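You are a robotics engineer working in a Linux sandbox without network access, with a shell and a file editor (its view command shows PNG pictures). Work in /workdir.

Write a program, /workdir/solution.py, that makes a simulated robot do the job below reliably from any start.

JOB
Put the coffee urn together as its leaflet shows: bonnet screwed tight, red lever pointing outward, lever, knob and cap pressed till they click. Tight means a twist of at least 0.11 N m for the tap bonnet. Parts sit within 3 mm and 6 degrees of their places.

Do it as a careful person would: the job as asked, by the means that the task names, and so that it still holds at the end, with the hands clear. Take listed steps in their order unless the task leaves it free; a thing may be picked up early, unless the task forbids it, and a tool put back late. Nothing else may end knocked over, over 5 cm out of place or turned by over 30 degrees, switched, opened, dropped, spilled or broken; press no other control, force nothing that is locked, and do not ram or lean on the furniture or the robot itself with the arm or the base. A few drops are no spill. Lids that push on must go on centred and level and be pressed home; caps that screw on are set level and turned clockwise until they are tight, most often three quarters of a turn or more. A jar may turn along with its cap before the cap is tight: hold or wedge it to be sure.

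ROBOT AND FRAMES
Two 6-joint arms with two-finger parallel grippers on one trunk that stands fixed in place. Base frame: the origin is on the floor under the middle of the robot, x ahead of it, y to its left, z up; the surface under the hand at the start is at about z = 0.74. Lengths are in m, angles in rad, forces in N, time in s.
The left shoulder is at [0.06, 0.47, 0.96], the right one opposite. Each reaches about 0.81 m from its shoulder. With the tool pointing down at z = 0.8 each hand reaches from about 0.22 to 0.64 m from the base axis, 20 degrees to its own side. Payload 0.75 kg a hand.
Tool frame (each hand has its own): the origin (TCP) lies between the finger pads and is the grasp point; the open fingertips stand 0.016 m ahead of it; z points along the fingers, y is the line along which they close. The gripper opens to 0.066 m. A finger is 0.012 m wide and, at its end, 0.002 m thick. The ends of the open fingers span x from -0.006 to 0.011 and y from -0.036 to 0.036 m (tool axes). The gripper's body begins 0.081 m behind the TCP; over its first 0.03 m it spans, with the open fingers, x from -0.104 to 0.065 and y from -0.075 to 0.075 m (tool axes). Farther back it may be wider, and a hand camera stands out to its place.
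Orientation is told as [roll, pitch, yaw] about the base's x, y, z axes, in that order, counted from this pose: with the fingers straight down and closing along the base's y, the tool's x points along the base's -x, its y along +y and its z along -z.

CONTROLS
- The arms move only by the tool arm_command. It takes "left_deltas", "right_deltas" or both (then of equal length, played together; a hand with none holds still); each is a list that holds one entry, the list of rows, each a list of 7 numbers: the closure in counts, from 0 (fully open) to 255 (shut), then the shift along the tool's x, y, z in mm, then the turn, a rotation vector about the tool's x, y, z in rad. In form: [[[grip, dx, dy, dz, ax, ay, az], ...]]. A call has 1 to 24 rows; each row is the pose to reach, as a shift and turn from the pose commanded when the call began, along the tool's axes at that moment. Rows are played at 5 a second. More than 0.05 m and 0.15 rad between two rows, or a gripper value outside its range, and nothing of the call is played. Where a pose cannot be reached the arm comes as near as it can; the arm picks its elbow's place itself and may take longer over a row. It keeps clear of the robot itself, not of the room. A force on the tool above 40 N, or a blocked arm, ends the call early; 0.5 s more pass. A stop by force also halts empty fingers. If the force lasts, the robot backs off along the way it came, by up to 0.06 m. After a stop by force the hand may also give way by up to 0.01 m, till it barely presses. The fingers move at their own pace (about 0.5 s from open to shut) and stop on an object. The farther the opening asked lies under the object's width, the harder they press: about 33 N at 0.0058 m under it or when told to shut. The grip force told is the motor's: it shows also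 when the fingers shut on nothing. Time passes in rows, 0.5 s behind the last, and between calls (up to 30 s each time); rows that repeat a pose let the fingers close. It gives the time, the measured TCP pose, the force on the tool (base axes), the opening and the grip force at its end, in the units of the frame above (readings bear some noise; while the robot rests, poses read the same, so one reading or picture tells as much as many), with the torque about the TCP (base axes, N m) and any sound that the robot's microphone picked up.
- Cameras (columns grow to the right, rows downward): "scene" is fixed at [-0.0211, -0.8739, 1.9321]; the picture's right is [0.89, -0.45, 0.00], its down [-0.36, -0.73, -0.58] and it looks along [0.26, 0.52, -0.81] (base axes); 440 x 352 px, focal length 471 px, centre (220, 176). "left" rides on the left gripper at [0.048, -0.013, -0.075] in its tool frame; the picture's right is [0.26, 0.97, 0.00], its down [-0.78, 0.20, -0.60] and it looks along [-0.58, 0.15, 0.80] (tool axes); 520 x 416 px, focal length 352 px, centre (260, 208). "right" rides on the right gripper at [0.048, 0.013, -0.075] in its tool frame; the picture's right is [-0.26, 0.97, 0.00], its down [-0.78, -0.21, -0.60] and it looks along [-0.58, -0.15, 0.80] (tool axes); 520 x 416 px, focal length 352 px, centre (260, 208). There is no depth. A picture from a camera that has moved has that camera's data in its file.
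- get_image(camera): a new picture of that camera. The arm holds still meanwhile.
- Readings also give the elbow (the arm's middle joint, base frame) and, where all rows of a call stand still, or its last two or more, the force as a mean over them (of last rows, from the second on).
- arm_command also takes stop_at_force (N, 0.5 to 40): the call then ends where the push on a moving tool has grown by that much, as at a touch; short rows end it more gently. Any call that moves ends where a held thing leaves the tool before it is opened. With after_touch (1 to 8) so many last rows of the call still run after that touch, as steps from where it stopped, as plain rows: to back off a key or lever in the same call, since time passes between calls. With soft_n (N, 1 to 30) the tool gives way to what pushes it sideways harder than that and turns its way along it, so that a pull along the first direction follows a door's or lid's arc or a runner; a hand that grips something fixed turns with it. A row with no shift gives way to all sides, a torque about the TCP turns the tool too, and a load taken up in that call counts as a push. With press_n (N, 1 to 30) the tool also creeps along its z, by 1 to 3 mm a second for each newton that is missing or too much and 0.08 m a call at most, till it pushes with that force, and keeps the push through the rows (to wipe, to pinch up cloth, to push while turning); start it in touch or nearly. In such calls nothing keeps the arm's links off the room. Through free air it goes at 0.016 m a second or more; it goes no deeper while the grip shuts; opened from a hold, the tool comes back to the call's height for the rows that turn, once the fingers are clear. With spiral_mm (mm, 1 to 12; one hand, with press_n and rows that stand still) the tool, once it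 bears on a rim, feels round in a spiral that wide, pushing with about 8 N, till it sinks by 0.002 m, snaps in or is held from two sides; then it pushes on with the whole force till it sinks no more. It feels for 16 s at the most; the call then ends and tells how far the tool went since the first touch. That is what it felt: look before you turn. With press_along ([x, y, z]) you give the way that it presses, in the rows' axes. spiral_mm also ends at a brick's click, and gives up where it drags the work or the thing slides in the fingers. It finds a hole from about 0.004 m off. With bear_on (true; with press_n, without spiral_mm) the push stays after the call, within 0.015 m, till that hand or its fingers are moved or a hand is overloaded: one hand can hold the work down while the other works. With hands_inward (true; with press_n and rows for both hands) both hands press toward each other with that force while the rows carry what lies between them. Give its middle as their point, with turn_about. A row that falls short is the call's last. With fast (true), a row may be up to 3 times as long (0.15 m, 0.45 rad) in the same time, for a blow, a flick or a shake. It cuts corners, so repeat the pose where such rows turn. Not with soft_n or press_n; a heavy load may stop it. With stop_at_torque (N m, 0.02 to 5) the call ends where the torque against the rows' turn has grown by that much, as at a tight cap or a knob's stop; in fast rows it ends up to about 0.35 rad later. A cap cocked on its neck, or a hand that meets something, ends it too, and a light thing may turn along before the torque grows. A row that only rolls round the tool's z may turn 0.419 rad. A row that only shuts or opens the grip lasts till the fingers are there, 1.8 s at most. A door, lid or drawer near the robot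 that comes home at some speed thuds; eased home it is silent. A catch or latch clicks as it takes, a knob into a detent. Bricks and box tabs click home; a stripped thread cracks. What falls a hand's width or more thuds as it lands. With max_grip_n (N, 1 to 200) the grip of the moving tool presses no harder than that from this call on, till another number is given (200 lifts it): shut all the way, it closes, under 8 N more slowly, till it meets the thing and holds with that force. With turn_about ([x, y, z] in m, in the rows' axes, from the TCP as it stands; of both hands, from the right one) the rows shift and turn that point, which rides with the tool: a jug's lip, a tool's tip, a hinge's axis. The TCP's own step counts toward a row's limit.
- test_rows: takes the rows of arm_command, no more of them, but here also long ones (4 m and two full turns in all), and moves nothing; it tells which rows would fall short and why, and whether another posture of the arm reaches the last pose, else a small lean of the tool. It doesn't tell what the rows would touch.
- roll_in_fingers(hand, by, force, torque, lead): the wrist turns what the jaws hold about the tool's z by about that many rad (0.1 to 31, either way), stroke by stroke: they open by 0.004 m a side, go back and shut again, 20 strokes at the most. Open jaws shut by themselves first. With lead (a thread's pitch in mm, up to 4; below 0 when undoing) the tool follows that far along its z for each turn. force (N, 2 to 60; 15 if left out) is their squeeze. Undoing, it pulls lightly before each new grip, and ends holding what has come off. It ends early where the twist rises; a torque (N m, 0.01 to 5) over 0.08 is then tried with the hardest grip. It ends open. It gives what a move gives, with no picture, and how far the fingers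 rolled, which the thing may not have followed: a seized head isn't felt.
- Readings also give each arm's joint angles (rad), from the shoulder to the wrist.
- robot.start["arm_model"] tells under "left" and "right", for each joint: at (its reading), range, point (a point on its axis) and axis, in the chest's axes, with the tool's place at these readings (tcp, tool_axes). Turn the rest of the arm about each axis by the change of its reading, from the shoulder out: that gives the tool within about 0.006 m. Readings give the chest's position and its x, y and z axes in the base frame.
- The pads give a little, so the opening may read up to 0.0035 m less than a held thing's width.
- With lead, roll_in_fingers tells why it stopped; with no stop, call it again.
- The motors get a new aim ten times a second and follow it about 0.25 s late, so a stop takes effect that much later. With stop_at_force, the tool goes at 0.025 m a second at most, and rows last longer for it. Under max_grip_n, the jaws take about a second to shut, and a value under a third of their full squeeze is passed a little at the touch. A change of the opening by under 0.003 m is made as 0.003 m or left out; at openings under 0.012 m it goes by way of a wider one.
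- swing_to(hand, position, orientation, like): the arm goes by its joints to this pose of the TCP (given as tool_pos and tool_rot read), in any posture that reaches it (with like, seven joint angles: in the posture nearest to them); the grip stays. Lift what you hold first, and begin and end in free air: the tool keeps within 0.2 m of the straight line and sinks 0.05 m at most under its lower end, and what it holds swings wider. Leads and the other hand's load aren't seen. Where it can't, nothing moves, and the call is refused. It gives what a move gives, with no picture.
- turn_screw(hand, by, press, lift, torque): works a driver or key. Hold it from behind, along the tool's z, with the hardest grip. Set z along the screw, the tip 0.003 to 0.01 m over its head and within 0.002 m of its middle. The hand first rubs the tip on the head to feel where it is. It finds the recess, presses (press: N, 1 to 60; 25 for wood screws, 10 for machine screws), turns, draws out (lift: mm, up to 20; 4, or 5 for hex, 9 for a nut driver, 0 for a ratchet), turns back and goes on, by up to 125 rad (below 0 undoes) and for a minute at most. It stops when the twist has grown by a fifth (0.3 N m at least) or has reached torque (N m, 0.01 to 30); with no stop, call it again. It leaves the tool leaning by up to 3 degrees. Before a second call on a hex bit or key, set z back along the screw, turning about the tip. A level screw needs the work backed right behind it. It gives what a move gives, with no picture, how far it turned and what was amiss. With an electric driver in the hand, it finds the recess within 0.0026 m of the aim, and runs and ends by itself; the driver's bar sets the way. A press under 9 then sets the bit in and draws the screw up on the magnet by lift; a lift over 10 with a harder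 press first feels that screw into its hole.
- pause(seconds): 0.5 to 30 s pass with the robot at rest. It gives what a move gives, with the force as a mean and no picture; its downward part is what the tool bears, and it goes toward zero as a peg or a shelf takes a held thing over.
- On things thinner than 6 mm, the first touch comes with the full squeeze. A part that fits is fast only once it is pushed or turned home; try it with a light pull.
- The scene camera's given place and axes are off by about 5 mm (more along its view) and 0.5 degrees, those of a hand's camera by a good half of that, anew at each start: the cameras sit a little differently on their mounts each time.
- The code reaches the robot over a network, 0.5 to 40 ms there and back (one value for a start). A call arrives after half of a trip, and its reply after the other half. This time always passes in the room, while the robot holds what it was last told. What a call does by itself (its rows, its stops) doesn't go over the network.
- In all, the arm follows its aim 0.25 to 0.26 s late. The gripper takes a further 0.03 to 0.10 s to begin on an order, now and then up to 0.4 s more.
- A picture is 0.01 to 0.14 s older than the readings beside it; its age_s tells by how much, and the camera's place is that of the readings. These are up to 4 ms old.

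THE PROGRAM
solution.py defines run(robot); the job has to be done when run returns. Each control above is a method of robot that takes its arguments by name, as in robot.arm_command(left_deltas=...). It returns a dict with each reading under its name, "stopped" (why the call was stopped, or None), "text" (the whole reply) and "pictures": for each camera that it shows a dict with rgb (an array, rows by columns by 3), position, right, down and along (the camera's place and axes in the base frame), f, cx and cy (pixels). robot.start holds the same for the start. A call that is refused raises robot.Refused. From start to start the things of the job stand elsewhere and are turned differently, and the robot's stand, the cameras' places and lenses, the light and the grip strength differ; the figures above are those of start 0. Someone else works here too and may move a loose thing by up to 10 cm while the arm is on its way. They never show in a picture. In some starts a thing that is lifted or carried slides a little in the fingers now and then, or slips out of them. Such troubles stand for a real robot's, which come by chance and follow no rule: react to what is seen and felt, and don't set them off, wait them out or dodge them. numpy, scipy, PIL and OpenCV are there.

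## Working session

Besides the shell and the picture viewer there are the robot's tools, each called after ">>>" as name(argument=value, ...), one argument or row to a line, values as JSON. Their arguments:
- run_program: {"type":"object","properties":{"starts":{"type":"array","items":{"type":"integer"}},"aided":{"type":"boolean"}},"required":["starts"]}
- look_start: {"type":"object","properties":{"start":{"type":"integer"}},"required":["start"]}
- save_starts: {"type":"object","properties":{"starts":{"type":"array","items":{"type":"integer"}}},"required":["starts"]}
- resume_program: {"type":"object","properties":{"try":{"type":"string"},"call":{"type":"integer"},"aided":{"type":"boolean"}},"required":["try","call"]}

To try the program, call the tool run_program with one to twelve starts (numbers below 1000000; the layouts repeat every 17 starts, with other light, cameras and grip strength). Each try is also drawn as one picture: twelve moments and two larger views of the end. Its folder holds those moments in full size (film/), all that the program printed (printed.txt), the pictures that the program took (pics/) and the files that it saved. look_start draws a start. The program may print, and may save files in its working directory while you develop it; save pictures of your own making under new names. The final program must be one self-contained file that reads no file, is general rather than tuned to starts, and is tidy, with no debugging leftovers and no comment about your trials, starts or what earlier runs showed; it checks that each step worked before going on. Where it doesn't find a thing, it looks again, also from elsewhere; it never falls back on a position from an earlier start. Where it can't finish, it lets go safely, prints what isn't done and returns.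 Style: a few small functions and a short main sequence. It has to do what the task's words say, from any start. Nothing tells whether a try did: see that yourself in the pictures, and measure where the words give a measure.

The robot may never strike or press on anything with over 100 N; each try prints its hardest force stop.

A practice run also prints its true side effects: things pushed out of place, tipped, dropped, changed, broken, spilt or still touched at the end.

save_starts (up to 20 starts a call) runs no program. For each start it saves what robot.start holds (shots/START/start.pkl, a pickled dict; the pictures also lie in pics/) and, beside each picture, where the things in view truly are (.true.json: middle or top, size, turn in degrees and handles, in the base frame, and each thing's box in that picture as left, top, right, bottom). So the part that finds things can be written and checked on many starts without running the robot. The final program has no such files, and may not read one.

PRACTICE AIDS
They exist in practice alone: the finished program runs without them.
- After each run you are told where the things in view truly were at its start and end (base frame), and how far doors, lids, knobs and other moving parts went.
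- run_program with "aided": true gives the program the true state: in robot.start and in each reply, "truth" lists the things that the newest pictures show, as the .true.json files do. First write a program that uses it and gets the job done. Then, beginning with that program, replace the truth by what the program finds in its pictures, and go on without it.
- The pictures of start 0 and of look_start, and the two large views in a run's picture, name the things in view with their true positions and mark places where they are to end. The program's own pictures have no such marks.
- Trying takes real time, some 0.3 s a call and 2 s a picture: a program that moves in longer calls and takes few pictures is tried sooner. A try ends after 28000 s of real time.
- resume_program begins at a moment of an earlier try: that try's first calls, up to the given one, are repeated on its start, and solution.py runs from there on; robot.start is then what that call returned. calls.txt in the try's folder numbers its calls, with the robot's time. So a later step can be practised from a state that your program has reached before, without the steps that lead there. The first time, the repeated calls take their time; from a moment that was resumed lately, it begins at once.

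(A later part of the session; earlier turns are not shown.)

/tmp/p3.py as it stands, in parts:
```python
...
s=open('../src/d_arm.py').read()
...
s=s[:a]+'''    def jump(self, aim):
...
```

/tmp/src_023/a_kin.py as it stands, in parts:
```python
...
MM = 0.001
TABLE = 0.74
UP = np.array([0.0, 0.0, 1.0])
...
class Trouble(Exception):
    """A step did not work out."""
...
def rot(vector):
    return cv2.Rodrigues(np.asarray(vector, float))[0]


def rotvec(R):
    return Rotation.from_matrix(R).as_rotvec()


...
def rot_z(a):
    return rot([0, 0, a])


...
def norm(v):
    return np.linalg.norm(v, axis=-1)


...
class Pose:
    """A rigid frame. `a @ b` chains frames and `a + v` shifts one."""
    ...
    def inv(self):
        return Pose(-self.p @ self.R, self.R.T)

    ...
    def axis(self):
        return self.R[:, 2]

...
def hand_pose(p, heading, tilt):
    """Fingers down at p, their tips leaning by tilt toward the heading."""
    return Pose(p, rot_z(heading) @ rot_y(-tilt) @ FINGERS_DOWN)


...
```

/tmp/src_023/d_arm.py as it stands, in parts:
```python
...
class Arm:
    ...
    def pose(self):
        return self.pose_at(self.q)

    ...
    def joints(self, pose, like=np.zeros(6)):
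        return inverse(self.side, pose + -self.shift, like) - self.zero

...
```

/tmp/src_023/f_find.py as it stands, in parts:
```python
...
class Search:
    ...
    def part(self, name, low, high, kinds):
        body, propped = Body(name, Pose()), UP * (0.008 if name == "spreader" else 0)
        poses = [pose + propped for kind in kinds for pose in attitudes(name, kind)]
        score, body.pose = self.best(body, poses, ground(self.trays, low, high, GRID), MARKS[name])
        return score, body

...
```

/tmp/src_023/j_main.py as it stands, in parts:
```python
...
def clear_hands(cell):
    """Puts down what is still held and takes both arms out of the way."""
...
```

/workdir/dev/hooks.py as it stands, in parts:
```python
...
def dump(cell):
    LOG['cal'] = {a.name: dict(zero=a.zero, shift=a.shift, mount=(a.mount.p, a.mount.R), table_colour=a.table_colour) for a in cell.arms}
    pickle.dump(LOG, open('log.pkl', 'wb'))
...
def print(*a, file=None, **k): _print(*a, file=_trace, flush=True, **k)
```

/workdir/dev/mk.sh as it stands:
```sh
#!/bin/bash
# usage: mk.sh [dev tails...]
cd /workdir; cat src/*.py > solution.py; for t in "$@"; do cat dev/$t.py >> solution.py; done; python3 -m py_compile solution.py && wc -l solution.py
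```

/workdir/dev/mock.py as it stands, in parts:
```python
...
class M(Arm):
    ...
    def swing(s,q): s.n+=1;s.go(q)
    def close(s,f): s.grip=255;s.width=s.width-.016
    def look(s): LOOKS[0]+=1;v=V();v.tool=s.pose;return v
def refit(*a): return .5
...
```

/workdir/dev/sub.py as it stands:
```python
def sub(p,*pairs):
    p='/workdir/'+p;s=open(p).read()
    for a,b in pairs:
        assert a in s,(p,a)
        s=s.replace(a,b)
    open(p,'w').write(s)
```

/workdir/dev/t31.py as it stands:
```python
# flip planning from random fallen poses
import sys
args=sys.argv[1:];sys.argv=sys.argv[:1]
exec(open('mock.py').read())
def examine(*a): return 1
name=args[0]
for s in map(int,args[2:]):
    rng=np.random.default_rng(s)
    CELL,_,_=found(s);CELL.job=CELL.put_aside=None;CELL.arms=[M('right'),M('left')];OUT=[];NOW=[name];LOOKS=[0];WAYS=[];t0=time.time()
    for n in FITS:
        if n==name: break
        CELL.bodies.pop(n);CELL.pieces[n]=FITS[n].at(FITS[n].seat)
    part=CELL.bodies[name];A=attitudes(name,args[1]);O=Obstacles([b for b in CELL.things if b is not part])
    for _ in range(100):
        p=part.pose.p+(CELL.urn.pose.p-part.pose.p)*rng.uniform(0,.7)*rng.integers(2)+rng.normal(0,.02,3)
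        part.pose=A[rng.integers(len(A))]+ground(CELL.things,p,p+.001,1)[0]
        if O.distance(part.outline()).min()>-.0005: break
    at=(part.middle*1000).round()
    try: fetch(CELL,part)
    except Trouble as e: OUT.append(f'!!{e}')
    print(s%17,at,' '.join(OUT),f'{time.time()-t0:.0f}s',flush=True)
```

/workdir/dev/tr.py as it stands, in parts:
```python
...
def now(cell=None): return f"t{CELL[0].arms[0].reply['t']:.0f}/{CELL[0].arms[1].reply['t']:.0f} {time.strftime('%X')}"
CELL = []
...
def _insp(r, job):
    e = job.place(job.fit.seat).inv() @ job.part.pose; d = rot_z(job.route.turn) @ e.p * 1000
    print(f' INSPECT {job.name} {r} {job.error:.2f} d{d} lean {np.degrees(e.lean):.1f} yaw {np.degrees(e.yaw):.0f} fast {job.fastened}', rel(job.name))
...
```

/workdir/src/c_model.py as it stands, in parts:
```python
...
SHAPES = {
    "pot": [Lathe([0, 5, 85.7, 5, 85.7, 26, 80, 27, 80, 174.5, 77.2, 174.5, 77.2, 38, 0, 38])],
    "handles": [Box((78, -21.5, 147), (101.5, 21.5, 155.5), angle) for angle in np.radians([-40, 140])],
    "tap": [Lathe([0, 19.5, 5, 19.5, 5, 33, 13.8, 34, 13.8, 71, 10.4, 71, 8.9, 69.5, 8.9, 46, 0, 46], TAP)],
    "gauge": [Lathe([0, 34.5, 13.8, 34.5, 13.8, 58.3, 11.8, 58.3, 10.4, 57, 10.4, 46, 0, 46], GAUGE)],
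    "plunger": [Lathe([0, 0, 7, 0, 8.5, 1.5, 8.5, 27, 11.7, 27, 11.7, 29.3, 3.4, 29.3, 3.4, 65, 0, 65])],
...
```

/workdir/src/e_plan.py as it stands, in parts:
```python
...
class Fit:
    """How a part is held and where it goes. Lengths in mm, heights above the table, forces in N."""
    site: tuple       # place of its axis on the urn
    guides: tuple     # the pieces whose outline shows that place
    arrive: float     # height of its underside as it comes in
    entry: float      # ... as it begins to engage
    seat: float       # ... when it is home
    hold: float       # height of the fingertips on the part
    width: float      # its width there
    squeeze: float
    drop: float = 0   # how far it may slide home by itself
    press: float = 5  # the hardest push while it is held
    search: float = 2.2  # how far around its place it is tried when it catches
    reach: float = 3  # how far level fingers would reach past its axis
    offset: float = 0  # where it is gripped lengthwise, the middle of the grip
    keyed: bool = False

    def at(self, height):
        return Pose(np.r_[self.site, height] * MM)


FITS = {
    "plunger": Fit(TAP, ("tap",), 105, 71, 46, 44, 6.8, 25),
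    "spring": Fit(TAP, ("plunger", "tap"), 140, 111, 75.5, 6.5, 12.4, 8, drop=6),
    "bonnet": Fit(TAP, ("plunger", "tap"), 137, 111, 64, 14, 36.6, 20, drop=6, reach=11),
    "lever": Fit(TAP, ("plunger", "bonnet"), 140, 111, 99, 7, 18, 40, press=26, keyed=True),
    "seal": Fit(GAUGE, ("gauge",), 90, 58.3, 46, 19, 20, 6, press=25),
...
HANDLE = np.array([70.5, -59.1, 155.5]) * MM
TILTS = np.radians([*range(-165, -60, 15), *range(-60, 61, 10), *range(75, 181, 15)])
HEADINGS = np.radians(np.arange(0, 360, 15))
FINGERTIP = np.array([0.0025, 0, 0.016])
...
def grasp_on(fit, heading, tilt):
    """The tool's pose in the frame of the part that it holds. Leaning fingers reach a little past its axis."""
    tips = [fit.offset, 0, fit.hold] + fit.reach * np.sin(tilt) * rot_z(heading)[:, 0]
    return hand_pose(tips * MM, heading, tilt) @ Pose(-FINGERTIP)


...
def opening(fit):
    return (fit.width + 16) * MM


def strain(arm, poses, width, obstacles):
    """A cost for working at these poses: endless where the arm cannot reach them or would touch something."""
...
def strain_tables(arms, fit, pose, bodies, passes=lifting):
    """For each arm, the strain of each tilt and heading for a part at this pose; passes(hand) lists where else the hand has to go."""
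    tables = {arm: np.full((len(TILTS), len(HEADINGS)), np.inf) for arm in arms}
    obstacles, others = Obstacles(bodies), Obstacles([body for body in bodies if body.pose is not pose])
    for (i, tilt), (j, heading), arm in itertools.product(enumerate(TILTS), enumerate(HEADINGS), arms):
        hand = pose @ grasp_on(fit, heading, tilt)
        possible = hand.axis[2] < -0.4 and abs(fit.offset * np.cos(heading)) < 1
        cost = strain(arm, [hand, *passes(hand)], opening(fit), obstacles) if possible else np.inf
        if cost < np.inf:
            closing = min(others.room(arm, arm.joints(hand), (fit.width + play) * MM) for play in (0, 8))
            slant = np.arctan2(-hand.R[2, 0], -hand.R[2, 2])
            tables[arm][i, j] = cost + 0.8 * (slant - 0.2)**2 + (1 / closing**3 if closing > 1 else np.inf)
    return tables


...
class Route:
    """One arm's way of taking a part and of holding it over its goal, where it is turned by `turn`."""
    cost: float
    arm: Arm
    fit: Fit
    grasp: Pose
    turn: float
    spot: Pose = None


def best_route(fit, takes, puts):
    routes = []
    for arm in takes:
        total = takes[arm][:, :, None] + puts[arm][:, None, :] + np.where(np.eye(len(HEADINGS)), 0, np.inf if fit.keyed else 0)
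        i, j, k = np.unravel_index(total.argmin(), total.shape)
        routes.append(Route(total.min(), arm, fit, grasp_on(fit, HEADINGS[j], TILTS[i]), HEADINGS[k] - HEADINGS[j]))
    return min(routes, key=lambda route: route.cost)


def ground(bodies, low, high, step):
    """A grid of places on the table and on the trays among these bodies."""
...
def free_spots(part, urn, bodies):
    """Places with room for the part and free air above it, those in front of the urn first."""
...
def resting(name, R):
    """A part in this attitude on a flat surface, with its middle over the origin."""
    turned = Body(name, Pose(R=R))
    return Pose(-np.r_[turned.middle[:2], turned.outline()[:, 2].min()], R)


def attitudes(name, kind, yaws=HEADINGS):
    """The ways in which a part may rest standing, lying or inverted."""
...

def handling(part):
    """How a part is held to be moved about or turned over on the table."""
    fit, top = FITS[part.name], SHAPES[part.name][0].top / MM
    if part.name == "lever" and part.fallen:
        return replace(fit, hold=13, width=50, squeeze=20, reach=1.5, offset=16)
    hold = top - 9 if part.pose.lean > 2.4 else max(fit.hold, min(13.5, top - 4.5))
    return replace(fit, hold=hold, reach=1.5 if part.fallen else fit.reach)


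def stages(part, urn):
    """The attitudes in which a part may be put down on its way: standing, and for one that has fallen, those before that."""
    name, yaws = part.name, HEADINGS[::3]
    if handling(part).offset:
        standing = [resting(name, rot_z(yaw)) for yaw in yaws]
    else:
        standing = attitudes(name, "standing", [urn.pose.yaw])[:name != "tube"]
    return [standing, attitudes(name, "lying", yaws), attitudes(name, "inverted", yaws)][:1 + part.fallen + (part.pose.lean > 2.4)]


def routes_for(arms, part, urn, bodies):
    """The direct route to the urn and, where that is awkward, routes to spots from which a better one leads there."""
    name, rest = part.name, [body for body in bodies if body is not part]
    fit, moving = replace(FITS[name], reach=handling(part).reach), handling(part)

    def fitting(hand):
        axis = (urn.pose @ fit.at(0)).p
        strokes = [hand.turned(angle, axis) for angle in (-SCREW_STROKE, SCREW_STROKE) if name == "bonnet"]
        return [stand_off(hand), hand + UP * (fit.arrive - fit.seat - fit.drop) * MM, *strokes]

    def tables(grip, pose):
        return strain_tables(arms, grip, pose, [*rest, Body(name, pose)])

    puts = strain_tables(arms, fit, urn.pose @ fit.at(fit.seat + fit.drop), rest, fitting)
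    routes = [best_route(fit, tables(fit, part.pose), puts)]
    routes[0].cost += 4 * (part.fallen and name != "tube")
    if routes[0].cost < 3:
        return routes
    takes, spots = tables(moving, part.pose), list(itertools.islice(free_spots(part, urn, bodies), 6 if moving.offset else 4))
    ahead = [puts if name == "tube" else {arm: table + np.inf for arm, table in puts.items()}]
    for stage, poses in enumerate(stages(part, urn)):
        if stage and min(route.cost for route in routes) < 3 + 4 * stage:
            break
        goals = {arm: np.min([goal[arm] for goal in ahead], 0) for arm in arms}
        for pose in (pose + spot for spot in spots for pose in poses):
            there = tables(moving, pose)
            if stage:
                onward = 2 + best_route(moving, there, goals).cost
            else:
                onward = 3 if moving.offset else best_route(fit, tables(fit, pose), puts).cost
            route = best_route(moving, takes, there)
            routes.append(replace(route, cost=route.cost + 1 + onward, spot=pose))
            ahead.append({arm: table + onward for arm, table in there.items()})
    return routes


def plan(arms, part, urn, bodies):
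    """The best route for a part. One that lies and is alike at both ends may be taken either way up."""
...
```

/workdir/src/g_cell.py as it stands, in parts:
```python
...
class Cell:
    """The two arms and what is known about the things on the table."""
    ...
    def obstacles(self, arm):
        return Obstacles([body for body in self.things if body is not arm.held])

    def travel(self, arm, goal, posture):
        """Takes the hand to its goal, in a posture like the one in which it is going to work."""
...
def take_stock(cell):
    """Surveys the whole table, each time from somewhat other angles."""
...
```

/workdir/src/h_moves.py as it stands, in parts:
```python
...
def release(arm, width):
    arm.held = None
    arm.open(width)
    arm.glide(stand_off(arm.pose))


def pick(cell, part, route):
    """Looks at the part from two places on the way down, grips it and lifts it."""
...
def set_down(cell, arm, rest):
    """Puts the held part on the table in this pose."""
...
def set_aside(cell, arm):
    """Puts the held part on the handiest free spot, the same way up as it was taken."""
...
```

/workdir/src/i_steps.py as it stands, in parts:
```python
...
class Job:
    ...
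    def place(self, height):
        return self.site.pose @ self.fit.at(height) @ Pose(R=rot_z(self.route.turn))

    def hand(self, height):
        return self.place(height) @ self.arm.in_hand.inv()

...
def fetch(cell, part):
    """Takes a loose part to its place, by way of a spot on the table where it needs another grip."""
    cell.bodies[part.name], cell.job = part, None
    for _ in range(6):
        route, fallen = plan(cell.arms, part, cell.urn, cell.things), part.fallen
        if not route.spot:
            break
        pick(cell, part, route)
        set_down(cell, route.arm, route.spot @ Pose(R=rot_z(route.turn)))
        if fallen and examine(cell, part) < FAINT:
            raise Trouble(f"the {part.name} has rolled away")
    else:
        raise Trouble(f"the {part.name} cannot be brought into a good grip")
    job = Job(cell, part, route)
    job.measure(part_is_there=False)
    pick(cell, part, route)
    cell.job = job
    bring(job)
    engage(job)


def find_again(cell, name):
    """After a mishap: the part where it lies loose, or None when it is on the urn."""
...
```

```bash
cd /workdir/dev; PYTHONPATH=. python3 - <<'E'
from sub import sub
sub('src/e_plan.py',('TILTS = np.radians([*range(-165, -60, 15), *range(-60, 61, 10), *range(75, 181, 15)])','TILTS = np.radians(np.arange(-170, 181, 10))'))
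sub('dev/t31.py',("    try: fetch(CELL,part)\n","""    T=strain_tables(CELL.arms,handling(part),part.pose,CELL.things);OUT.append(f'yaw{np.degrees(part.pose.yaw):.0f} '+str([int(round(np.degrees(t))) for i,t in enumerate(TILTS) if min(T[a][i].min() for a in T)<np.inf]))
    try: fetch(CELL,part)
"""))
E
(timeout 550 python3 t31.py lever inverted $(seq 17 25) > /tmp/m1.txt 2>&1 &) ; timeout 560 python3 t31.py lever lying 21 22 26 28 31 17 18 > /tmp/m2.txt 2>&1; sleep 200; cat /tmp/m1.txt; echo; cat /tmp/m2.txt
```

```text
0 [ 327.0 -259.0  754.0] yaw30 [] !!there is no way to take the lever 29s
1 [ 415.0 -168.0  750.0] yaw45 [-170, -160, -150, 160, 170, 180] !!there is no way to take the lever 30s
2 [ 360.0 -146.0  750.0] yaw90 [-170, -160, -150, 150, 160, 170] !!there is no way to take the lever 29s
3 [ 304.0 -313.0  754.0] yaw-15 [-170, -160, -150, 150, 160, 170, 180] !!there is no way to take the lever 32s
4 [ 245.0 -133.0  750.0] yaw30 [-170, -160, -150, 150, 160, 170, 180] !!there is no way to take the lever 32s
5 [514.0 -81.0 750.0] yaw-165 [] !!there is no way to take the lever 30s
6 [ 236.0 -320.0  754.0] yaw45 [] !!there is no way to take the lever 29s
7 [ 291.0 -193.0  750.0] yaw-45 [-170, 150, 160, 170, 180] !!there is no way to take the lever 30s
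8 [ 338.0 -253.0  754.0] yaw180 [-170, -160, -150, 140, 150, 160, 170, 180] !!there is no way to take the lever 31s

4 [ 206.0 -143.0  748.0] yaw30 [] !!there is no way to take the lever 24s
5 [ 491.0 -120.0  748.0] yaw30 [] !!there is no way to take the lever 23s
9 [ 404.0 -223.0  752.0] yaw-105 [] !!there is no way to take the lever 23s
11 [445.0 -78.0 748.0] yaw-150 [] !!there is no way to take the lever 23s
14 [ 305.0 -265.0  752.0] yaw120 [] !!there is no way to take the lever 26s
0 [ 327.0 -278.0  752.0] yaw-30 [-120, -110, -100, -90, -80, -70, -60, 60, 70, 80, 90, 100, 110, 120, 130] lev:r90*(9.5) lev:r50*(7.1) lev:r20 JR-0.11@travel 49s
1 [ 418.0 -170.0  748.0] yaw-0 [-120, -110, -100, -90, -80, 90, 100, 110, 120, 130] lev:r-90*(9.8) lev:r50*(7.2) lev:r10 48s
```

```bash
cd /workdir/dev; cat > /tmp/e2.py <<'E'
from sub import sub
sub('src/e_plan.py',
('''    offset: float = 0  # where it is gripped lengthwise, the middle of the grip
    keyed: bool = False
''','''    keyed: bool = False
    play: float = 16  # how much wider than the part the fingers open
    offset: float = 0  # how far from its axis it is gripped
    roll: float = 0   # by how much the grip is turned about the part's x axis
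    heading: float = None  # the only heading of the hand at which the fingers meet it squarely
'''),
('''    tips = [fit.offset, 0, fit.hold] + fit.reach * np.sin(tilt) * rot_z(heading)[:, 0]
    return hand_pose(tips * MM, heading, tilt) @ Pose(-FINGERTIP)
''','''    middle = Pose(np.array([fit.offset, 0, fit.hold]) * MM, rot([fit.roll, 0, 0]))
    return middle @ hand_pose(fit.reach * MM * np.sin(tilt) * rot_z(heading)[:, 0], heading, tilt) @ Pose(-FINGERTIP)
'''),
('''    return (fit.width + 16) * MM''','''    return (fit.width + fit.play) * MM'''),
('''        possible = hand.axis[2] < -0.4 and abs(fit.offset * np.cos(heading)) < 1
''','''        possible = hand.axis[2] < -0.4 and (fit.heading is None or abs(np.sin(heading - fit.heading)) < 0.01)
'''),
('''(fit.width + play) * MM) for play in (0, 8))''','''(fit.width + play) * MM) for play in (0, fit.play / 2))'''),
('''    """One arm's way of taking a part and of holding it over its goal, where it is turned by `turn`."""''',
 '''    """One arm's way of taking a part and of holding it over its goal, against which it is then turned by `turn`."""'''),
('''    turn: float
''','''    turn: Pose
'''),
('''def best_route(fit, takes, puts):
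    routes = []
    for arm in takes:
        total = takes[arm][:, :, None] + puts[arm][:, None, :] + np.where(np.eye(len(HEADINGS)), 0, np.inf if fit.keyed else 0)
        i, j, k = np.unravel_index(total.argmin(), total.shape)
        routes.append(Route(total.min(), arm, fit, grasp_on(fit, HEADINGS[j], TILTS[i]), HEADINGS[k] - HEADINGS[j]))
    return min(routes, key=lambda route: route.cost)
''','''def best_route(fit, takes, puts, slack=0):
    """The part may be let go so many steps of tilt short of its goal, to tip the rest of the way by itself."""
    routes, turning = [], np.where(np.eye(len(HEADINGS)), 0, np.inf if fit.keyed else 0)
    for arm, short in itertools.product(takes, range(-slack, slack + 1)):
        total = takes[arm][:, :, None] + np.roll(puts[arm], short, 0)[:, None, :] + turning + 1.5 * abs(short)
        i, j, k = np.unravel_index(total.argmin(), total.shape)
        grasp = grasp_on(fit, HEADINGS[j], TILTS[i])
        routes.append(Route(total.min(), arm, fit, grasp, grasp_on(fit, HEADINGS[k], TILTS[(i - short) % len(TILTS)]) @ grasp.inv()))
    return min(routes, key=lambda route: route.cost)
'''),
('''def handling(part):
    """How a part is held to be moved about or turned over on the table."""
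    fit, top = FITS[part.name], SHAPES[part.name][0].top / MM
    if part.name == "lever" and part.fallen:
        return replace(fit, hold=13, width=50, squeeze=20, reach=1.5, offset=16)
    hold = top - 9 if part.pose.lean > 2.4 else max(fit.hold, min(13.5, top - 4.5))
    return replace(fit, hold=hold, reach=1.5 if part.fallen else fit.reach)
''','''def handling(part):
    """How a part is held to be moved about or turned over on the table, and how to get it out of a tight corner."""
    fit, top = FITS[part.name], SHAPES[part.name][0].top / MM
    hold = top - 9 if part.pose.lean > 2.4 else max(fit.hold, min(13.5, top - 4.5))
    usual = replace(fit, hold=hold, reach=1.5 if part.fallen else fit.reach)
    if part.name != "lever" or not part.fallen:
        return usual, replace(usual, play=7)
    by_hub = usual if part.pose.lean > 2.4 else replace(usual, hold=top / 2, width=top, roll=np.pi / 2, heading=0)
    return replace(usual, hold=13, width=50, squeeze=20, offset=16, heading=np.pi / 2), replace(by_hub, play=9)
'''),
('''    if handling(part).offset:
''','''    if name == "lever" and part.fallen:
'''),
('''    fit, moving = replace(FITS[name], reach=handling(part).reach), handling(part)
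''','''    moving, cornered = handling(part)
    fit, slack = replace(FITS[name], reach=moving.reach), 2 * (part.fallen and SHAPES[name][0].top < 0.04)
'''),
('''    ahead = [puts''','''    if all(np.isinf(table).all() for table in takes.values()):
        takes = tables(cornered, part.pose)
    else:
        cornered = None
    ahead = [puts'''),
('''best_route(moving, there, goals).cost''','''best_route(moving, there, goals, slack).cost'''),
('''            route = best_route(moving, takes, there)
            routes.append(replace(route, cost=route.cost + 1 + onward, spot=pose))
''','''            route = best_route(cornered, takes, tables(cornered, pose)) if cornered else best_route(moving, takes, there, slack)
            routes.append(replace(route, cost=route.cost + 1 + onward, spot=resting(name, (pose @ route.turn).R) + spot))
'''),
('''        for pose in (pose + spot for spot in spots for pose in poses):
''','''        for pose, spot in ((pose + spot, spot) for spot in spots for pose in poses):
'''))
sub('src/i_steps.py',('''self.fit.at(height) @ Pose(R=rot_z(self.route.turn))''','''self.fit.at(height) @ self.route.turn'''),
('''route.spot @ Pose(R=rot_z(route.turn)))''','''route.spot)'''),('''    for _ in range(6):
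        route, fallen''','''    for _ in range(8):
        route, fallen'''))
sub('dev/tr.py',('rot_z(job.route.turn) @ e.p','job.route.turn.R @ e.p'))
sub('dev/drops.py',('route.spot @ Pose(R=rot_z(route.turn)))','route.spot)'))
sub('dev/t31.py',('handling(part),part','handling(part)[0],part'),('def examine(*a): return 1','''def examine(cell,part):
    c=part.middle;g=ground(cell.things,c,c+.001,1)[0];A=[a for k in ('standing','lying','inverted') for a in attitudes(part.name,k,np.radians(np.arange(0,360,5)))]
    d=lambda a: norm(rotvec(a.R@part.pose.R.T)) if part.name=='lever' else np.arccos(np.clip(a.axis@part.pose.axis,-1,1))
    a=min(A,key=d);OUT.append(f'~{np.degrees(d(a)):.0f}>{np.degrees(a.lean):.0f}');part.pose=a+g;return 1'''))
E
PYTHONPATH=. python3 /tmp/e2.py; (timeout 570 python3 t31.py lever inverted 17 18 22 23 24 25 > /tmp/m1.txt 2>&1 &) ; timeout 560 python3 t31.py lever lying 21 22 26 28 31 17 18 > /tmp/m2.txt 2>&1; sleep 10; cat /tmp/m1.txt; echo; cat /tmp/m2.txt
```

```text
0 [ 327.0 -259.0  754.0] yaw30 [] lev:r180*(19.2) !!the fingers missed the lever 116s
1 [ 415.0 -168.0  750.0] yaw45 [-170, -160, -150, 160, 170, 180] lev:r-150*(16.2) ~20>90 lev:r50*(7.2) ~0>0 lev:r-10 55s

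4 [ 206.0 -143.0  748.0] yaw30 [] lev:r-140*(12.6) !!the fingers missed the lever 41s
5 [ 491.0 -120.0  748.0] yaw30 [] lev:r-97*(9.9) !!the fingers missed the lever 40s
9 [ 404.0 -223.0  752.0] yaw-105 [] lev:r180*(10.1) !!the fingers missed the lever 39s
11 [445.0 -78.0 748.0] yaw-150 [] lev:r-147*(14.1) !!the fingers missed the lever 41s
14 [ 305.0 -265.0  752.0] yaw120 [] !!there is no way to take the lever 43s
0 [ 327.0 -278.0  752.0] yaw-30 [-120, -110, -100, -90, -80, -70, -60, 60, 70, 80, 90, 100, 110, 120, 130] lev:r60*(8.4) ~10>0 lev:r20 JR-0.11@travel 25s
1 [ 418.0 -170.0  748.0] yaw-0 [-120, -110, -100, -90, -80, 90, 100, 110, 120, 130] lev:r-90*(9.8) ~0>90 lev:r50*(7.2) ~0>0 lev:r10 51s
```

```bash
cd /workdir/dev; pkill -f t31.py; PYTHONPATH=. python3 - <<'E'
from sub import sub
sub('dev/mock.py',("    def close(s,f): s.grip=255;s.width=s.width-.016\n","    def close(s,f): s.grip=255;s.width=sys._getframe(1).f_locals['fit'].width*MM if sys._getframe(1).f_code.co_name=='grip' else s.width\n"))
E
(timeout 900 python3 t31.py lever inverted 17 22 23 24 25 19 20 > /tmp/m1.txt 2>&1 &) ; timeout 570 python3 t31.py lever lying 21 22 26 28 > /tmp/m2.txt 2>&1; sleep 240; cat /tmp/m1.txt; echo; cat /tmp/m2.txt
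```

```text
0 [ 327.0 -259.0  754.0] yaw30 [] lev:r180*(19.2) ~0>176 lev:r150*(16.7) ~20>90 lev:r50*(7.1) ~0>0 lev:r20 JR-0.11@travel 192s
5 [514.0 -81.0 750.0] yaw-165 [] lev:r-130*(23.9) ~0>176 lev:l-150*(17.3) ~20>90 lev:r50*(7.5) ~0>0 lev:l10 195s

4 [ 206.0 -143.0  748.0] yaw30 [] lev:r-140*(12.6) ~0>90 lev:l50*(8.0) ~0>0 lev:l30 76s
5 [ 491.0 -120.0  748.0] yaw30 [] lev:r-97*(9.9) ~0>90 lev:r50*(7.2) ~0>0 lev:l10 72s
9 [ 404.0 -223.0  752.0] yaw-105 [] lev:r180*(10.1) ~0>90 lev:r60*(7.6) ~10>0 lev:l30 70s
11 [445.0 -78.0 748.0] yaw-150 [] lev:r-147*(14.1) ~0>90 lev:l60*(7.9) ~10>0 lev:l10* lev:l-0 81s
```

```bash
cd /workdir/dev; cat /tmp/m1.txt; pgrep -af t31.py; sed -n '/^def handling/,/^def plan/p' ../src/e_plan.py
```

```text
0 [ 327.0 -259.0  754.0] yaw30 [] lev:r180*(19.2) ~0>176 lev:r150*(16.7) ~20>90 lev:r50*(7.1) ~0>0 lev:r20 JR-0.11@travel 192s
5 [514.0 -81.0 750.0] yaw-165 [] lev:r-130*(23.9) ~0>176 lev:l-150*(17.3) ~20>90 lev:r50*(7.5) ~0>0 lev:l10 195s
6 [ 236.0 -320.0  754.0] yaw45 [] lev:r170*(20.0) ~0>176 lev:r150*(16.4) ~20>90 lev:r50*(6.8) JR-0.14@travel JR-0.11@travel ~0>0 lev:r-0 180s
7 [ 291.0 -193.0  750.0] yaw-45 [-170, 150, 160, 170, 180] lev:r150*(17.2) ~20>90 lev:l50*(7.5) ~0>0 lev:r10 58s
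9555 timeout 900 python3 t31.py lever inverted 17 22 23 24 25 19 20
def handling(part):
    """How a part is held to be moved about or turned over on the table, and how to get it out of a tight corner."""
    fit, top = FITS[part.name], SHAPES[part.name][0].top / MM
    hold = top - 9 if part.pose.lean > 2.4 else max(fit.hold, min(13.5, top - 4.5))
    usual = replace(fit, hold=hold, reach=1.5 if part.fallen else fit.reach)
    if part.name != "lever" or not part.fallen:
        return usual, replace(usual, play=7)
    by_hub = usual if part.pose.lean > 2.4 else replace(usual, hold=top / 2, width=top, roll=np.pi / 2, heading=0)
    return replace(usual, hold=13, width=50, squeeze=20, offset=16, heading=np.pi / 2), replace(by_hub, play=9)


def stages(part, urn):
    """The attitudes in which a part may be put down on its way: standing, and for one that has fallen, those before that."""
    name, yaws = part.name, HEADINGS[::3]
    if name == "lever" and part.fallen:
        standing = [resting(name, rot_z(yaw)) for yaw in yaws]
    else:
        standing = attitudes(name, "standing", [urn.pose.yaw])[:name != "tube"]
    return [standing, attitudes(name, "lying", yaws), attitudes(name, "inverted", yaws)][:1 + part.fallen + (part.pose.lean > 2.4)]


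def routes_for(arms, part, urn, bodies):
    """The direct route to the urn and, where that is awkward, routes to spots from which a better one leads there."""
    name, rest = part.name, [body for body in bodies if body is not part]
    moving, cornered = handling(part)
    fit, slack = replace(FITS[name], reach=moving.reach), 2 * (part.fallen and SHAPES[name][0].top < 0.04)

    def fitting(hand):
        axis = (urn.pose @ fit.at(0)).p
        strokes = [hand.turned(angle, axis) for angle in (-SCREW_STROKE, SCREW_STROKE) if name == "bonnet"]
        return [stand_off(hand), hand + UP * (fit.arrive - fit.seat - fit.drop) * MM, *strokes]

    def tables(grip, pose):
        return strain_tables(arms, grip, pose, [*rest, Body(name, pose)])

    puts = strain_tables(arms, fit, urn.pose @ fit.at(fit.seat + fit.drop), rest, fitting)
    routes = [best_route(fit, tables(fit, part.pose), puts)]
    routes[0].cost += 4 * (part.fallen and name != "tube")
    if routes[0].cost < 3:
        return routes
    takes, spots = tables(moving, part.pose), list(itertools.islice(free_spots(part, urn, bodies), 6 if moving.offset else 4))
    if all(np.isinf(table).all() for table in takes.values()):
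        takes = tables(cornered, part.pose)
    else:
        cornered = None
    ahead = [puts if name == "tube" else {arm: table + np.inf for arm, table in puts.items()}]
    for stage, poses in enumerate(stages(part, urn)):
        if stage and min(route.cost for route in routes) < 3 + 4 * stage:
            break
        goals = {arm: np.min([goal[arm] for goal in ahead], 0) for arm in arms}
        for pose, spot in ((pose + spot, spot) for spot in spots for pose in poses):
            there = tables(moving, pose)
            if stage:
                onward = 2 + best_route(moving, there, goals, slack).cost
            else:
                onward = 3 if moving.offset else best_route(fit, tables(fit, pose), puts).cost
            route = best_route(cornered, takes, tables(cornered, pose)) if cornered else best_route(moving, takes, there, slack)
            routes.append(replace(route, cost=route.cost + 1 + onward, spot=resting(name, (pose @ route.turn).R) + spot))
            ahead.append({arm: table + onward for arm, table in there.items()})
    return routes


def plan(arms, part, urn, bodies):
```

```bash
cd /workdir/dev; pkill -f t31.py; cat > drops.py <<'E'


# ===== dev: drop parts on purpose, then recover them to a state with a direct route
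def run(robot):
    try:
        cell = Cell(robot); CELL.append(cell); take_stock(cell)
        seed = int(abs(robot.start['right_tool_pos'][0]) * 1e5); rng = np.random.default_rng(seed)
        names = ['lever', 'cap', 'lever', 'bonnet', 'lever', 'knob']
        for name in names:
            print('==', name, now())
            try:
                part = cell.bodies[name]; route = plan(cell.arms, part, cell.urn, cell.things); arm = route.arm
                pick(cell, part, route)
                spot = next(free_spots(part, cell.urn, cell.things)) if name != 'lever' else part.pose.p * [1, 1, 0] + TABLE * UP
                for _ in range(1000):
                    hand = hand_pose(spot + [0.02 * (name != 'lever'), 0, rng.uniform(.05, .09)], rng.uniform(-3, 3), rng.uniform(-1.1, 1.1))
                    if (hand @ arm.in_hand).lean > (0.9 if name != 'lever' else rng.uniform(0, 1)) and strain(arm, [hand], .066, cell.obstacles(arm)) < 2: break
                else: hand = arm.pose
                cell.travel(arm, hand, arm.joints(hand)); release(arm, 0.066)
            except Trouble as e: print('drop failed', e)
            for attempt in range(3):
                try:
                    clear_hands(cell); take_stock(cell); 0
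                    part = find_again(cell, name); cell.bodies[name] = part
                    for _ in range(6):
                        if not part.fallen: break
                        route = plan(cell.arms, part, cell.urn, cell.things)
                        pick(cell, part, route)
                        if not route.spot: set_aside(cell, route.arm); break
                        set_down(cell, route.arm, route.spot)
                        if examine(cell, part) < 0.28: raise Trouble('rolled away')
                    break
                except (Trouble, robot.Refused) as e: print(name, e)
            dump(cell)
    except Exception: traceback.print_exc(file=_trace); traceback.print_exc()
    print('END', now()); dump(CELL[0])
E
./mk.sh hooks tr drops
```

```text
2019 solution.py
```

>>> run_program(
  starts=[100,101,102,103,104,105],
  aided=true,
)

```text
start 100: the program ran to its end; ended at 1246 s after 439 calls; force stops 0; side effects: none; picture: runs/024_start100/film.png
truly, at the start (base frame, m): coffee urn middle [0.55, -0.011, 0.827], turned -104.0 degrees; pump tube middle [0.376, -0.341, 0.817], turned 72.0 degrees; grounds basket middle [0.55, -0.27, 0.768], turned -90.0 degrees; water spreader middle [0.394, 0.332, 0.762], turned 56.0 degrees; urn lid middle [0.576, 0.348, 0.763], turned -93.0 degrees; tap plunger middle [0.353, -0.214, 0.777], turned -97.0 degrees; tap spring middle [0.458, -0.427, 0.752], turned -1.0 degrees; gauge seal middle [0.425, -0.479, 0.749], turned 9.0 degrees; gauge tube middle [0.505, -0.4, 0.805], turned -90.0 degrees; sight knob middle [0.422, 0.453, 0.758], turned -126.0 degrees; tap bonnet middle [0.341, -0.415, 0.761], turned 114.0 degrees; tap lever middle [0.314, -0.181, 0.754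], turned 4.0 degrees; gauge cap middle [0.492, -0.357, 0.752], turned 52.0 degrees; parts tray middle [0.47, -0.315, 0.755], turned -90.0 degrees; parts tray middle [0.513, 0.337, 0.746], turned -93.0 degrees
truly, at the end (base frame, m): coffee urn middle [0.55, -0.011, 0.827], turned -104.0 degrees; pump tube middle [0.376, -0.343, 0.817], turned 72.0 degrees; grounds basket middle [0.549, -0.271, 0.768], turned -90.0 degrees; water spreader middle [0.394, 0.332, 0.762], turned 56.0 degrees; urn lid middle [0.576, 0.348, 0.763], turned -93.0 degrees; tap plunger middle [0.352, -0.216, 0.777], turned -97.0 degrees; tap spring middle [0.458, -0.428, 0.752], turned 0.0 degrees; gauge seal middle [0.425, -0.479, 0.749], turned 9.0 degrees; gauge tube middle [0.505, -0.401, 0.805], turned -90.0 degrees; tap bonnet middle [0.358, 0.001, 0.757], turned -101.0 degrees; tap lever middle [0.301, -0.037, 0.748], turned -88.0 degrees; gauge cap middle [0.318, 0.019, 0.75], turned 114.0 degrees; parts tray middle [0.47, -0.316, 0.755], turned -90.0 degrees; parts tray middle [0.513, 0.337, 0.746], turned -93.0 degrees
Traceback (most recent call last):
  File "solution.py", line 1995, in run
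    part = cell.bodies[name]; route = plan(cell.arms, part, cell.urn, cell.things); arm = route.arm
           ~~~~~~~~~~~^^^^^^
KeyError: 'lever'

start 101: the program ran to its end; ended at 1602 s after 578 calls; force stops 0; side effects: none; picture: runs/024_start101/film.png
truly, at the start (base frame, m): coffee urn middle [0.53, -0.079, 0.827], turned -92.0 degrees; pump tube middle [0.524, -0.451, 0.817], turned 129.0 degrees; grounds basket middle [0.5, -0.32, 0.768], turned -90.0 degrees; water spreader middle [0.305, 0.262, 0.762], turned 15.0 degrees; urn lid middle [0.482, 0.28, 0.763], turned -90.0 degrees; tap plunger middle [0.248, -0.351, 0.773], turned -85.0 degrees; tap spring middle [0.386, -0.434, 0.752], turned -65.0 degrees; gauge seal middle [0.404, -0.394, 0.757], turned -36.0 degrees; gauge tube middle [0.455, -0.45, 0.805], turned -90.0 degrees; sight knob middle [0.371, 0.425, 0.754], turned 137.0 degrees; tap bonnet middle [0.391, -0.531, 0.757], turned 65.0 degrees; tap lever middle [0.311, -0.287, 0.754], turned -90.0 degrees; gauge cap middle [0.335, -0.354, 0.752], turned -1.0 degrees; parts tray middle [0.42, 0.265, 0.746], turned -90.0 degrees; parts tray middle [0.42, -0.365, 0.755], turned -90.0 degrees
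truly, at the end (base frame, m): coffee urn middle [0.53, -0.079, 0.827], turned -92.0 degrees; pump tube middle [0.524, -0.451, 0.817], turned 129.0 degrees; grounds basket middle [0.5, -0.32, 0.768], turned -90.0 degrees; water spreader middle [0.305, 0.262, 0.762], turned 15.0 degrees; urn lid middle [0.482, 0.28, 0.763], turned -90.0 degrees; tap plunger middle [0.248, -0.351, 0.773], turned -85.0 degrees; tap spring middle [0.386, -0.434, 0.752], turned -65.0 degrees; gauge seal middle [0.404, -0.394, 0.757], turned -35.0 degrees; gauge tube middle [0.455, -0.45, 0.805], turned -90.0 degrees; sight knob middle [0.306, 0.005, 0.754], turned 121.0 degrees; tap bonnet middle [0.341, -0.059, 0.757], turned 149.0 degrees; tap lever middle [0.323, -0.278, 0.752], turned 162.0 degrees; gauge cap middle [0.39, 0.005, 0.75], turned -150.0 degrees; parts tray middle [0.42, 0.265, 0.746], turned -90.0 degrees; parts tray middle [0.42, -0.365, 0.755], turned -90.0 degrees

start 102: the program ran to its end; ended at 1721 s after 616 calls; force stops 0; side effects: none; picture: runs/024_start102/film.png
truly, at the start (base frame, m): coffee urn middle [0.494, -0.076, 0.827], turned -97.0 degrees; pump tube middle [0.371, -0.421, 0.817], turned 15.0 degrees; grounds basket middle [0.5, -0.32, 0.768], turned -90.0 degrees; water spreader middle [0.286, 0.265, 0.762], turned 107.0 degrees; urn lid middle [0.483, 0.267, 0.763], turned -113.0 degrees; tap plunger middle [0.406, -0.269, 0.777], turned -123.0 degrees; tap spring middle [0.521, -0.402, 0.752], turned -83.0 degrees; gauge seal middle [0.27, -0.444, 0.757], turned 33.0 degrees; gauge tube middle [0.455, -0.45, 0.805], turned -90.0 degrees; sight knob middle [0.336, 0.423, 0.754], turned -78.0 degrees; tap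 bonnet middle [0.301, -0.55, 0.757], turned -53.0 degrees; tap lever middle [0.274, -0.238, 0.754], turned 176.0 degrees; gauge cap middle [0.286, -0.401, 0.752], turned 6.0 degrees; parts tray middle [0.42, 0.265, 0.746], turned -90.0 degrees; parts tray middle [0.42, -0.365, 0.755], turned -90.0 degrees
truly, at the end (base frame, m): coffee urn middle [0.494, -0.076, 0.827], turned -97.0 degrees; pump tube middle [0.371, -0.421, 0.817], turned 15.0 degrees; grounds basket middle [0.5, -0.32, 0.768], turned -90.0 degrees; water spreader middle [0.286, 0.265, 0.762], turned 107.0 degrees; urn lid middle [0.483, 0.267, 0.763], turned -113.0 degrees; tap plunger middle [0.406, -0.269, 0.777], turned -123.0 degrees; tap spring middle [0.521, -0.402, 0.752], turned -83.0 degrees; gauge seal middle [0.27, -0.444, 0.757], turned 33.0 degrees; gauge tube middle [0.455, -0.45, 0.805], turned -90.0 degrees; sight knob middle [0.336, 0.423, 0.754], turned -78.0 degrees; parts tray middle [0.42, -0.365, 0.755], turned -90.0 degrees; parts tray middle [0.42, 0.265, 0.746], turned -90.0 degrees
Traceback (most recent call last):
  File "solution.py", line 1995, in run
    part = cell.bodies[name]; route = plan(cell.arms, part, cell.urn, cell.things); arm = route.arm
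           ~~~~~~~~~~~^^^^^^
KeyError: 'lever'

start 103: the program ran to its end; ended at 1480 s after 515 calls; force stops 0; side effects: none; picture: runs/024_start103/film.png
truly, at the start (base frame, m): coffee urn middle [0.543, -0.079, 0.827], turned -94.0 degrees; pump tube middle [0.47, -0.542, 0.813], turned 136.0 degrees; grounds basket middle [0.515, -0.353, 0.768], turned 70.0 degrees; water spreader middle [0.342, 0.244, 0.761], turned -86.0 degrees; urn lid middle [0.491, 0.321, 0.763], turned -86.0 degrees; tap plunger middle [0.248, -0.323, 0.773], turned -163.0 degrees; gauge seal middle [0.292, -0.335, 0.757], turned 41.0 degrees; gauge tube middle [0.455, -0.45, 0.805], turned -90.0 degrees; sight knob middle [0.331, 0.404, 0.758], turned -12.0 degrees; tap bonnet middle [0.35, -0.403, 0.761], turned -54.0 degrees; tap lever middle [0.284, -0.243, 0.754], turned -157.0 degrees; gauge cap middle [0.349, -0.314, 0.752], turned -73.0 degrees; parts tray middle [0.42, -0.365, 0.755], turned -90.0 degrees; parts tray middle [0.43, 0.302, 0.746], turned -86.0 degrees
truly, at the end (base frame, m): coffee urn middle [0.543, -0.079, 0.827], turned -94.0 degrees; pump tube middle [0.47, -0.542, 0.813], turned 136.0 degrees; grounds basket middle [0.515, -0.353, 0.768], turned 70.0 degrees; water spreader middle [0.342, 0.244, 0.761], turned -86.0 degrees; urn lid middle [0.491, 0.321, 0.763], turned -86.0 degrees; tap plunger middle [0.248, -0.323, 0.773], turned -163.0 degrees; gauge seal middle [0.292, -0.335, 0.757], turned 41.0 degrees; gauge tube middle [0.455, -0.45, 0.805], turned -90.0 degrees; sight knob middle [0.331, 0.404, 0.758], turned -12.0 degrees; tap bonnet middle [0.287, -0.059, 0.757], turned 15.0 degrees; tap lever middle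 [0.325, -0.028, 0.748], turned 53.0 degrees; gauge cap middle [0.358, -0.015, 0.748], turned 99.0 degrees; parts tray middle [0.42, -0.365, 0.755], turned -90.0 degrees; parts tray middle [0.43, 0.302, 0.746], turned -86.0 degrees
Traceback (most recent call last):
  File "solution.py", line 1995, in run
    part = cell.bodies[name]; route = plan(cell.arms, part, cell.urn, cell.things); arm = route.arm
           ~~~~~~~~~~~^^^^^^
KeyError: 'lever'

start 104: the program ran to its end; ended at 2535 s after 914 calls; force stops 0; side effects: none; picture: runs/024_start104/film.png
truly, at the start (base frame, m): coffee urn middle [0.417, -0.031, 0.827], turned -98.0 degrees; pump tube middle [0.266, -0.442, 0.817], turned 39.0 degrees; grounds basket middle [0.45, -0.32, 0.768], turned -90.0 degrees; water spreader middle [0.333, 0.241, 0.761], turned -85.0 degrees; urn lid middle [0.48, 0.323, 0.763], turned -85.0 degrees; tap plunger middle [0.196, -0.442, 0.773], turned 166.0 degrees; tap spring middle [0.523, -0.557, 0.748], turned 158.0 degrees; gauge seal middle [0.303, -0.324, 0.757], turned 87.0 degrees; gauge tube middle [0.405, -0.45, 0.805], turned -90.0 degrees; tap bonnet middle [0.452, -0.536, 0.757], turned -164.0 degrees; tap lever middle [0.261, -0.287, 0.754], turned -90.0 degrees; gauge cap middle [0.367, -0.306, 0.752], turned -51.0 degrees; parts tray middle [0.419, 0.302, 0.746], turned -85.0 degrees; parts tray middle [0.37, -0.365, 0.755], turned -90.0 degrees
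truly, at the end (base frame, m): coffee urn middle [0.417, -0.031, 0.827], turned -98.0 degrees; pump tube middle [0.266, -0.442, 0.817], turned 39.0 degrees; grounds basket middle [0.45, -0.32, 0.768], turned -90.0 degrees; water spreader middle [0.333, 0.241, 0.761], turned -85.0 degrees; urn lid middle [0.48, 0.323, 0.763], turned -85.0 degrees; tap plunger middle [0.196, -0.442, 0.773], turned 166.0 degrees; tap spring middle [0.523, -0.557, 0.748], turned 158.0 degrees; gauge seal middle [0.303, -0.325, 0.757], turned 87.0 degrees; gauge tube middle [0.406, -0.45, 0.805], turned -90.0 degrees; sight knob middle [0.253, -0.037, 0.754], turned -83.0 degrees; tap bonnet middle [0.257, 0.477, 0.759], turned -111.0 degrees; tap lever middle [0.318, -0.065, 0.748], turned -96.0 degrees; coffee urn leaflet middle [0.776, 0.013, 0.873], turned -76.0 degrees; parts tray middle [0.419, 0.302, 0.746], turned -85.0 degrees; parts tray middle [0.37, -0.365, 0.755], turned -90.0 degrees

start 105: the program ran to its end; ended at 1758 s after 620 calls; force stops 0; side effects: none; picture: runs/024_start105/film.png
truly, at the start (base frame, m): coffee urn middle [0.518, -0.118, 0.827], turned -72.0 degrees; pump tube middle [0.551, -0.486, 0.817], turned 40.0 degrees; grounds basket middle [0.5, -0.37, 0.768], turned -90.0 degrees; water spreader middle [0.36, 0.175, 0.761], turned -82.0 degrees; urn lid middle [0.503, 0.263, 0.763], turned -82.0 degrees; tap plunger middle [0.39, -0.335, 0.777], turned -90.0 degrees; tap spring middle [0.29, -0.446, 0.752], turned -101.0 degrees; gauge seal middle [0.367, -0.392, 0.757], turned 71.0 degrees; gauge tube middle [0.455, -0.5, 0.805], turned -90.0 degrees; sight knob middle [0.345, 0.28, 0.758], turned -87.0 degrees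; tap bonnet middle [0.308, -0.587, 0.757], turned 134.0 degrees; tap lever middle [0.254, -0.32, 0.753], turned -80.0 degrees; gauge cap middle [0.389, -0.521, 0.752], turned 160.0 degrees; parts tray middle [0.42, -0.415, 0.755], turned -90.0 degrees; parts tray middle [0.444, 0.24, 0.746], turned -82.0 degrees
truly, at the end (base frame, m): coffee urn middle [0.518, -0.118, 0.827], turned -72.0 degrees; pump tube middle [0.554, -0.486, 0.817], turned 39.0 degrees; grounds basket middle [0.506, -0.369, 0.768], turned -91.0 degrees; water spreader middle [0.36, 0.173, 0.761], turned -83.0 degrees; urn lid middle [0.504, 0.26, 0.763], turned -82.0 degrees; tap plunger middle [0.397, -0.332, 0.777], turned -91.0 degrees; gauge seal middle [0.372, -0.388, 0.757], turned 69.0 degrees; gauge tube middle [0.458, -0.498, 0.805], turned -91.0 degrees; sight knob middle [0.274, -0.043, 0.754], turned -70.0 degrees; tap bonnet middle [0.32, -0.133, 0.757], turned -133.0 degrees; tap lever middle [0.377, 0.024, 0.748], turned 174.0 degrees; gauge cap middle [0.315, -0.08, 0.748], turned 85.0 degrees; parts tray middle [0.444, 0.236, 0.746], turned -83.0 degrees; parts tray middle [0.425, -0.413, 0.755], turned -91.0 degrees; coffee urn leaflet middle [0.825, -0.038, 0.873], turned -83.0 degrees
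```

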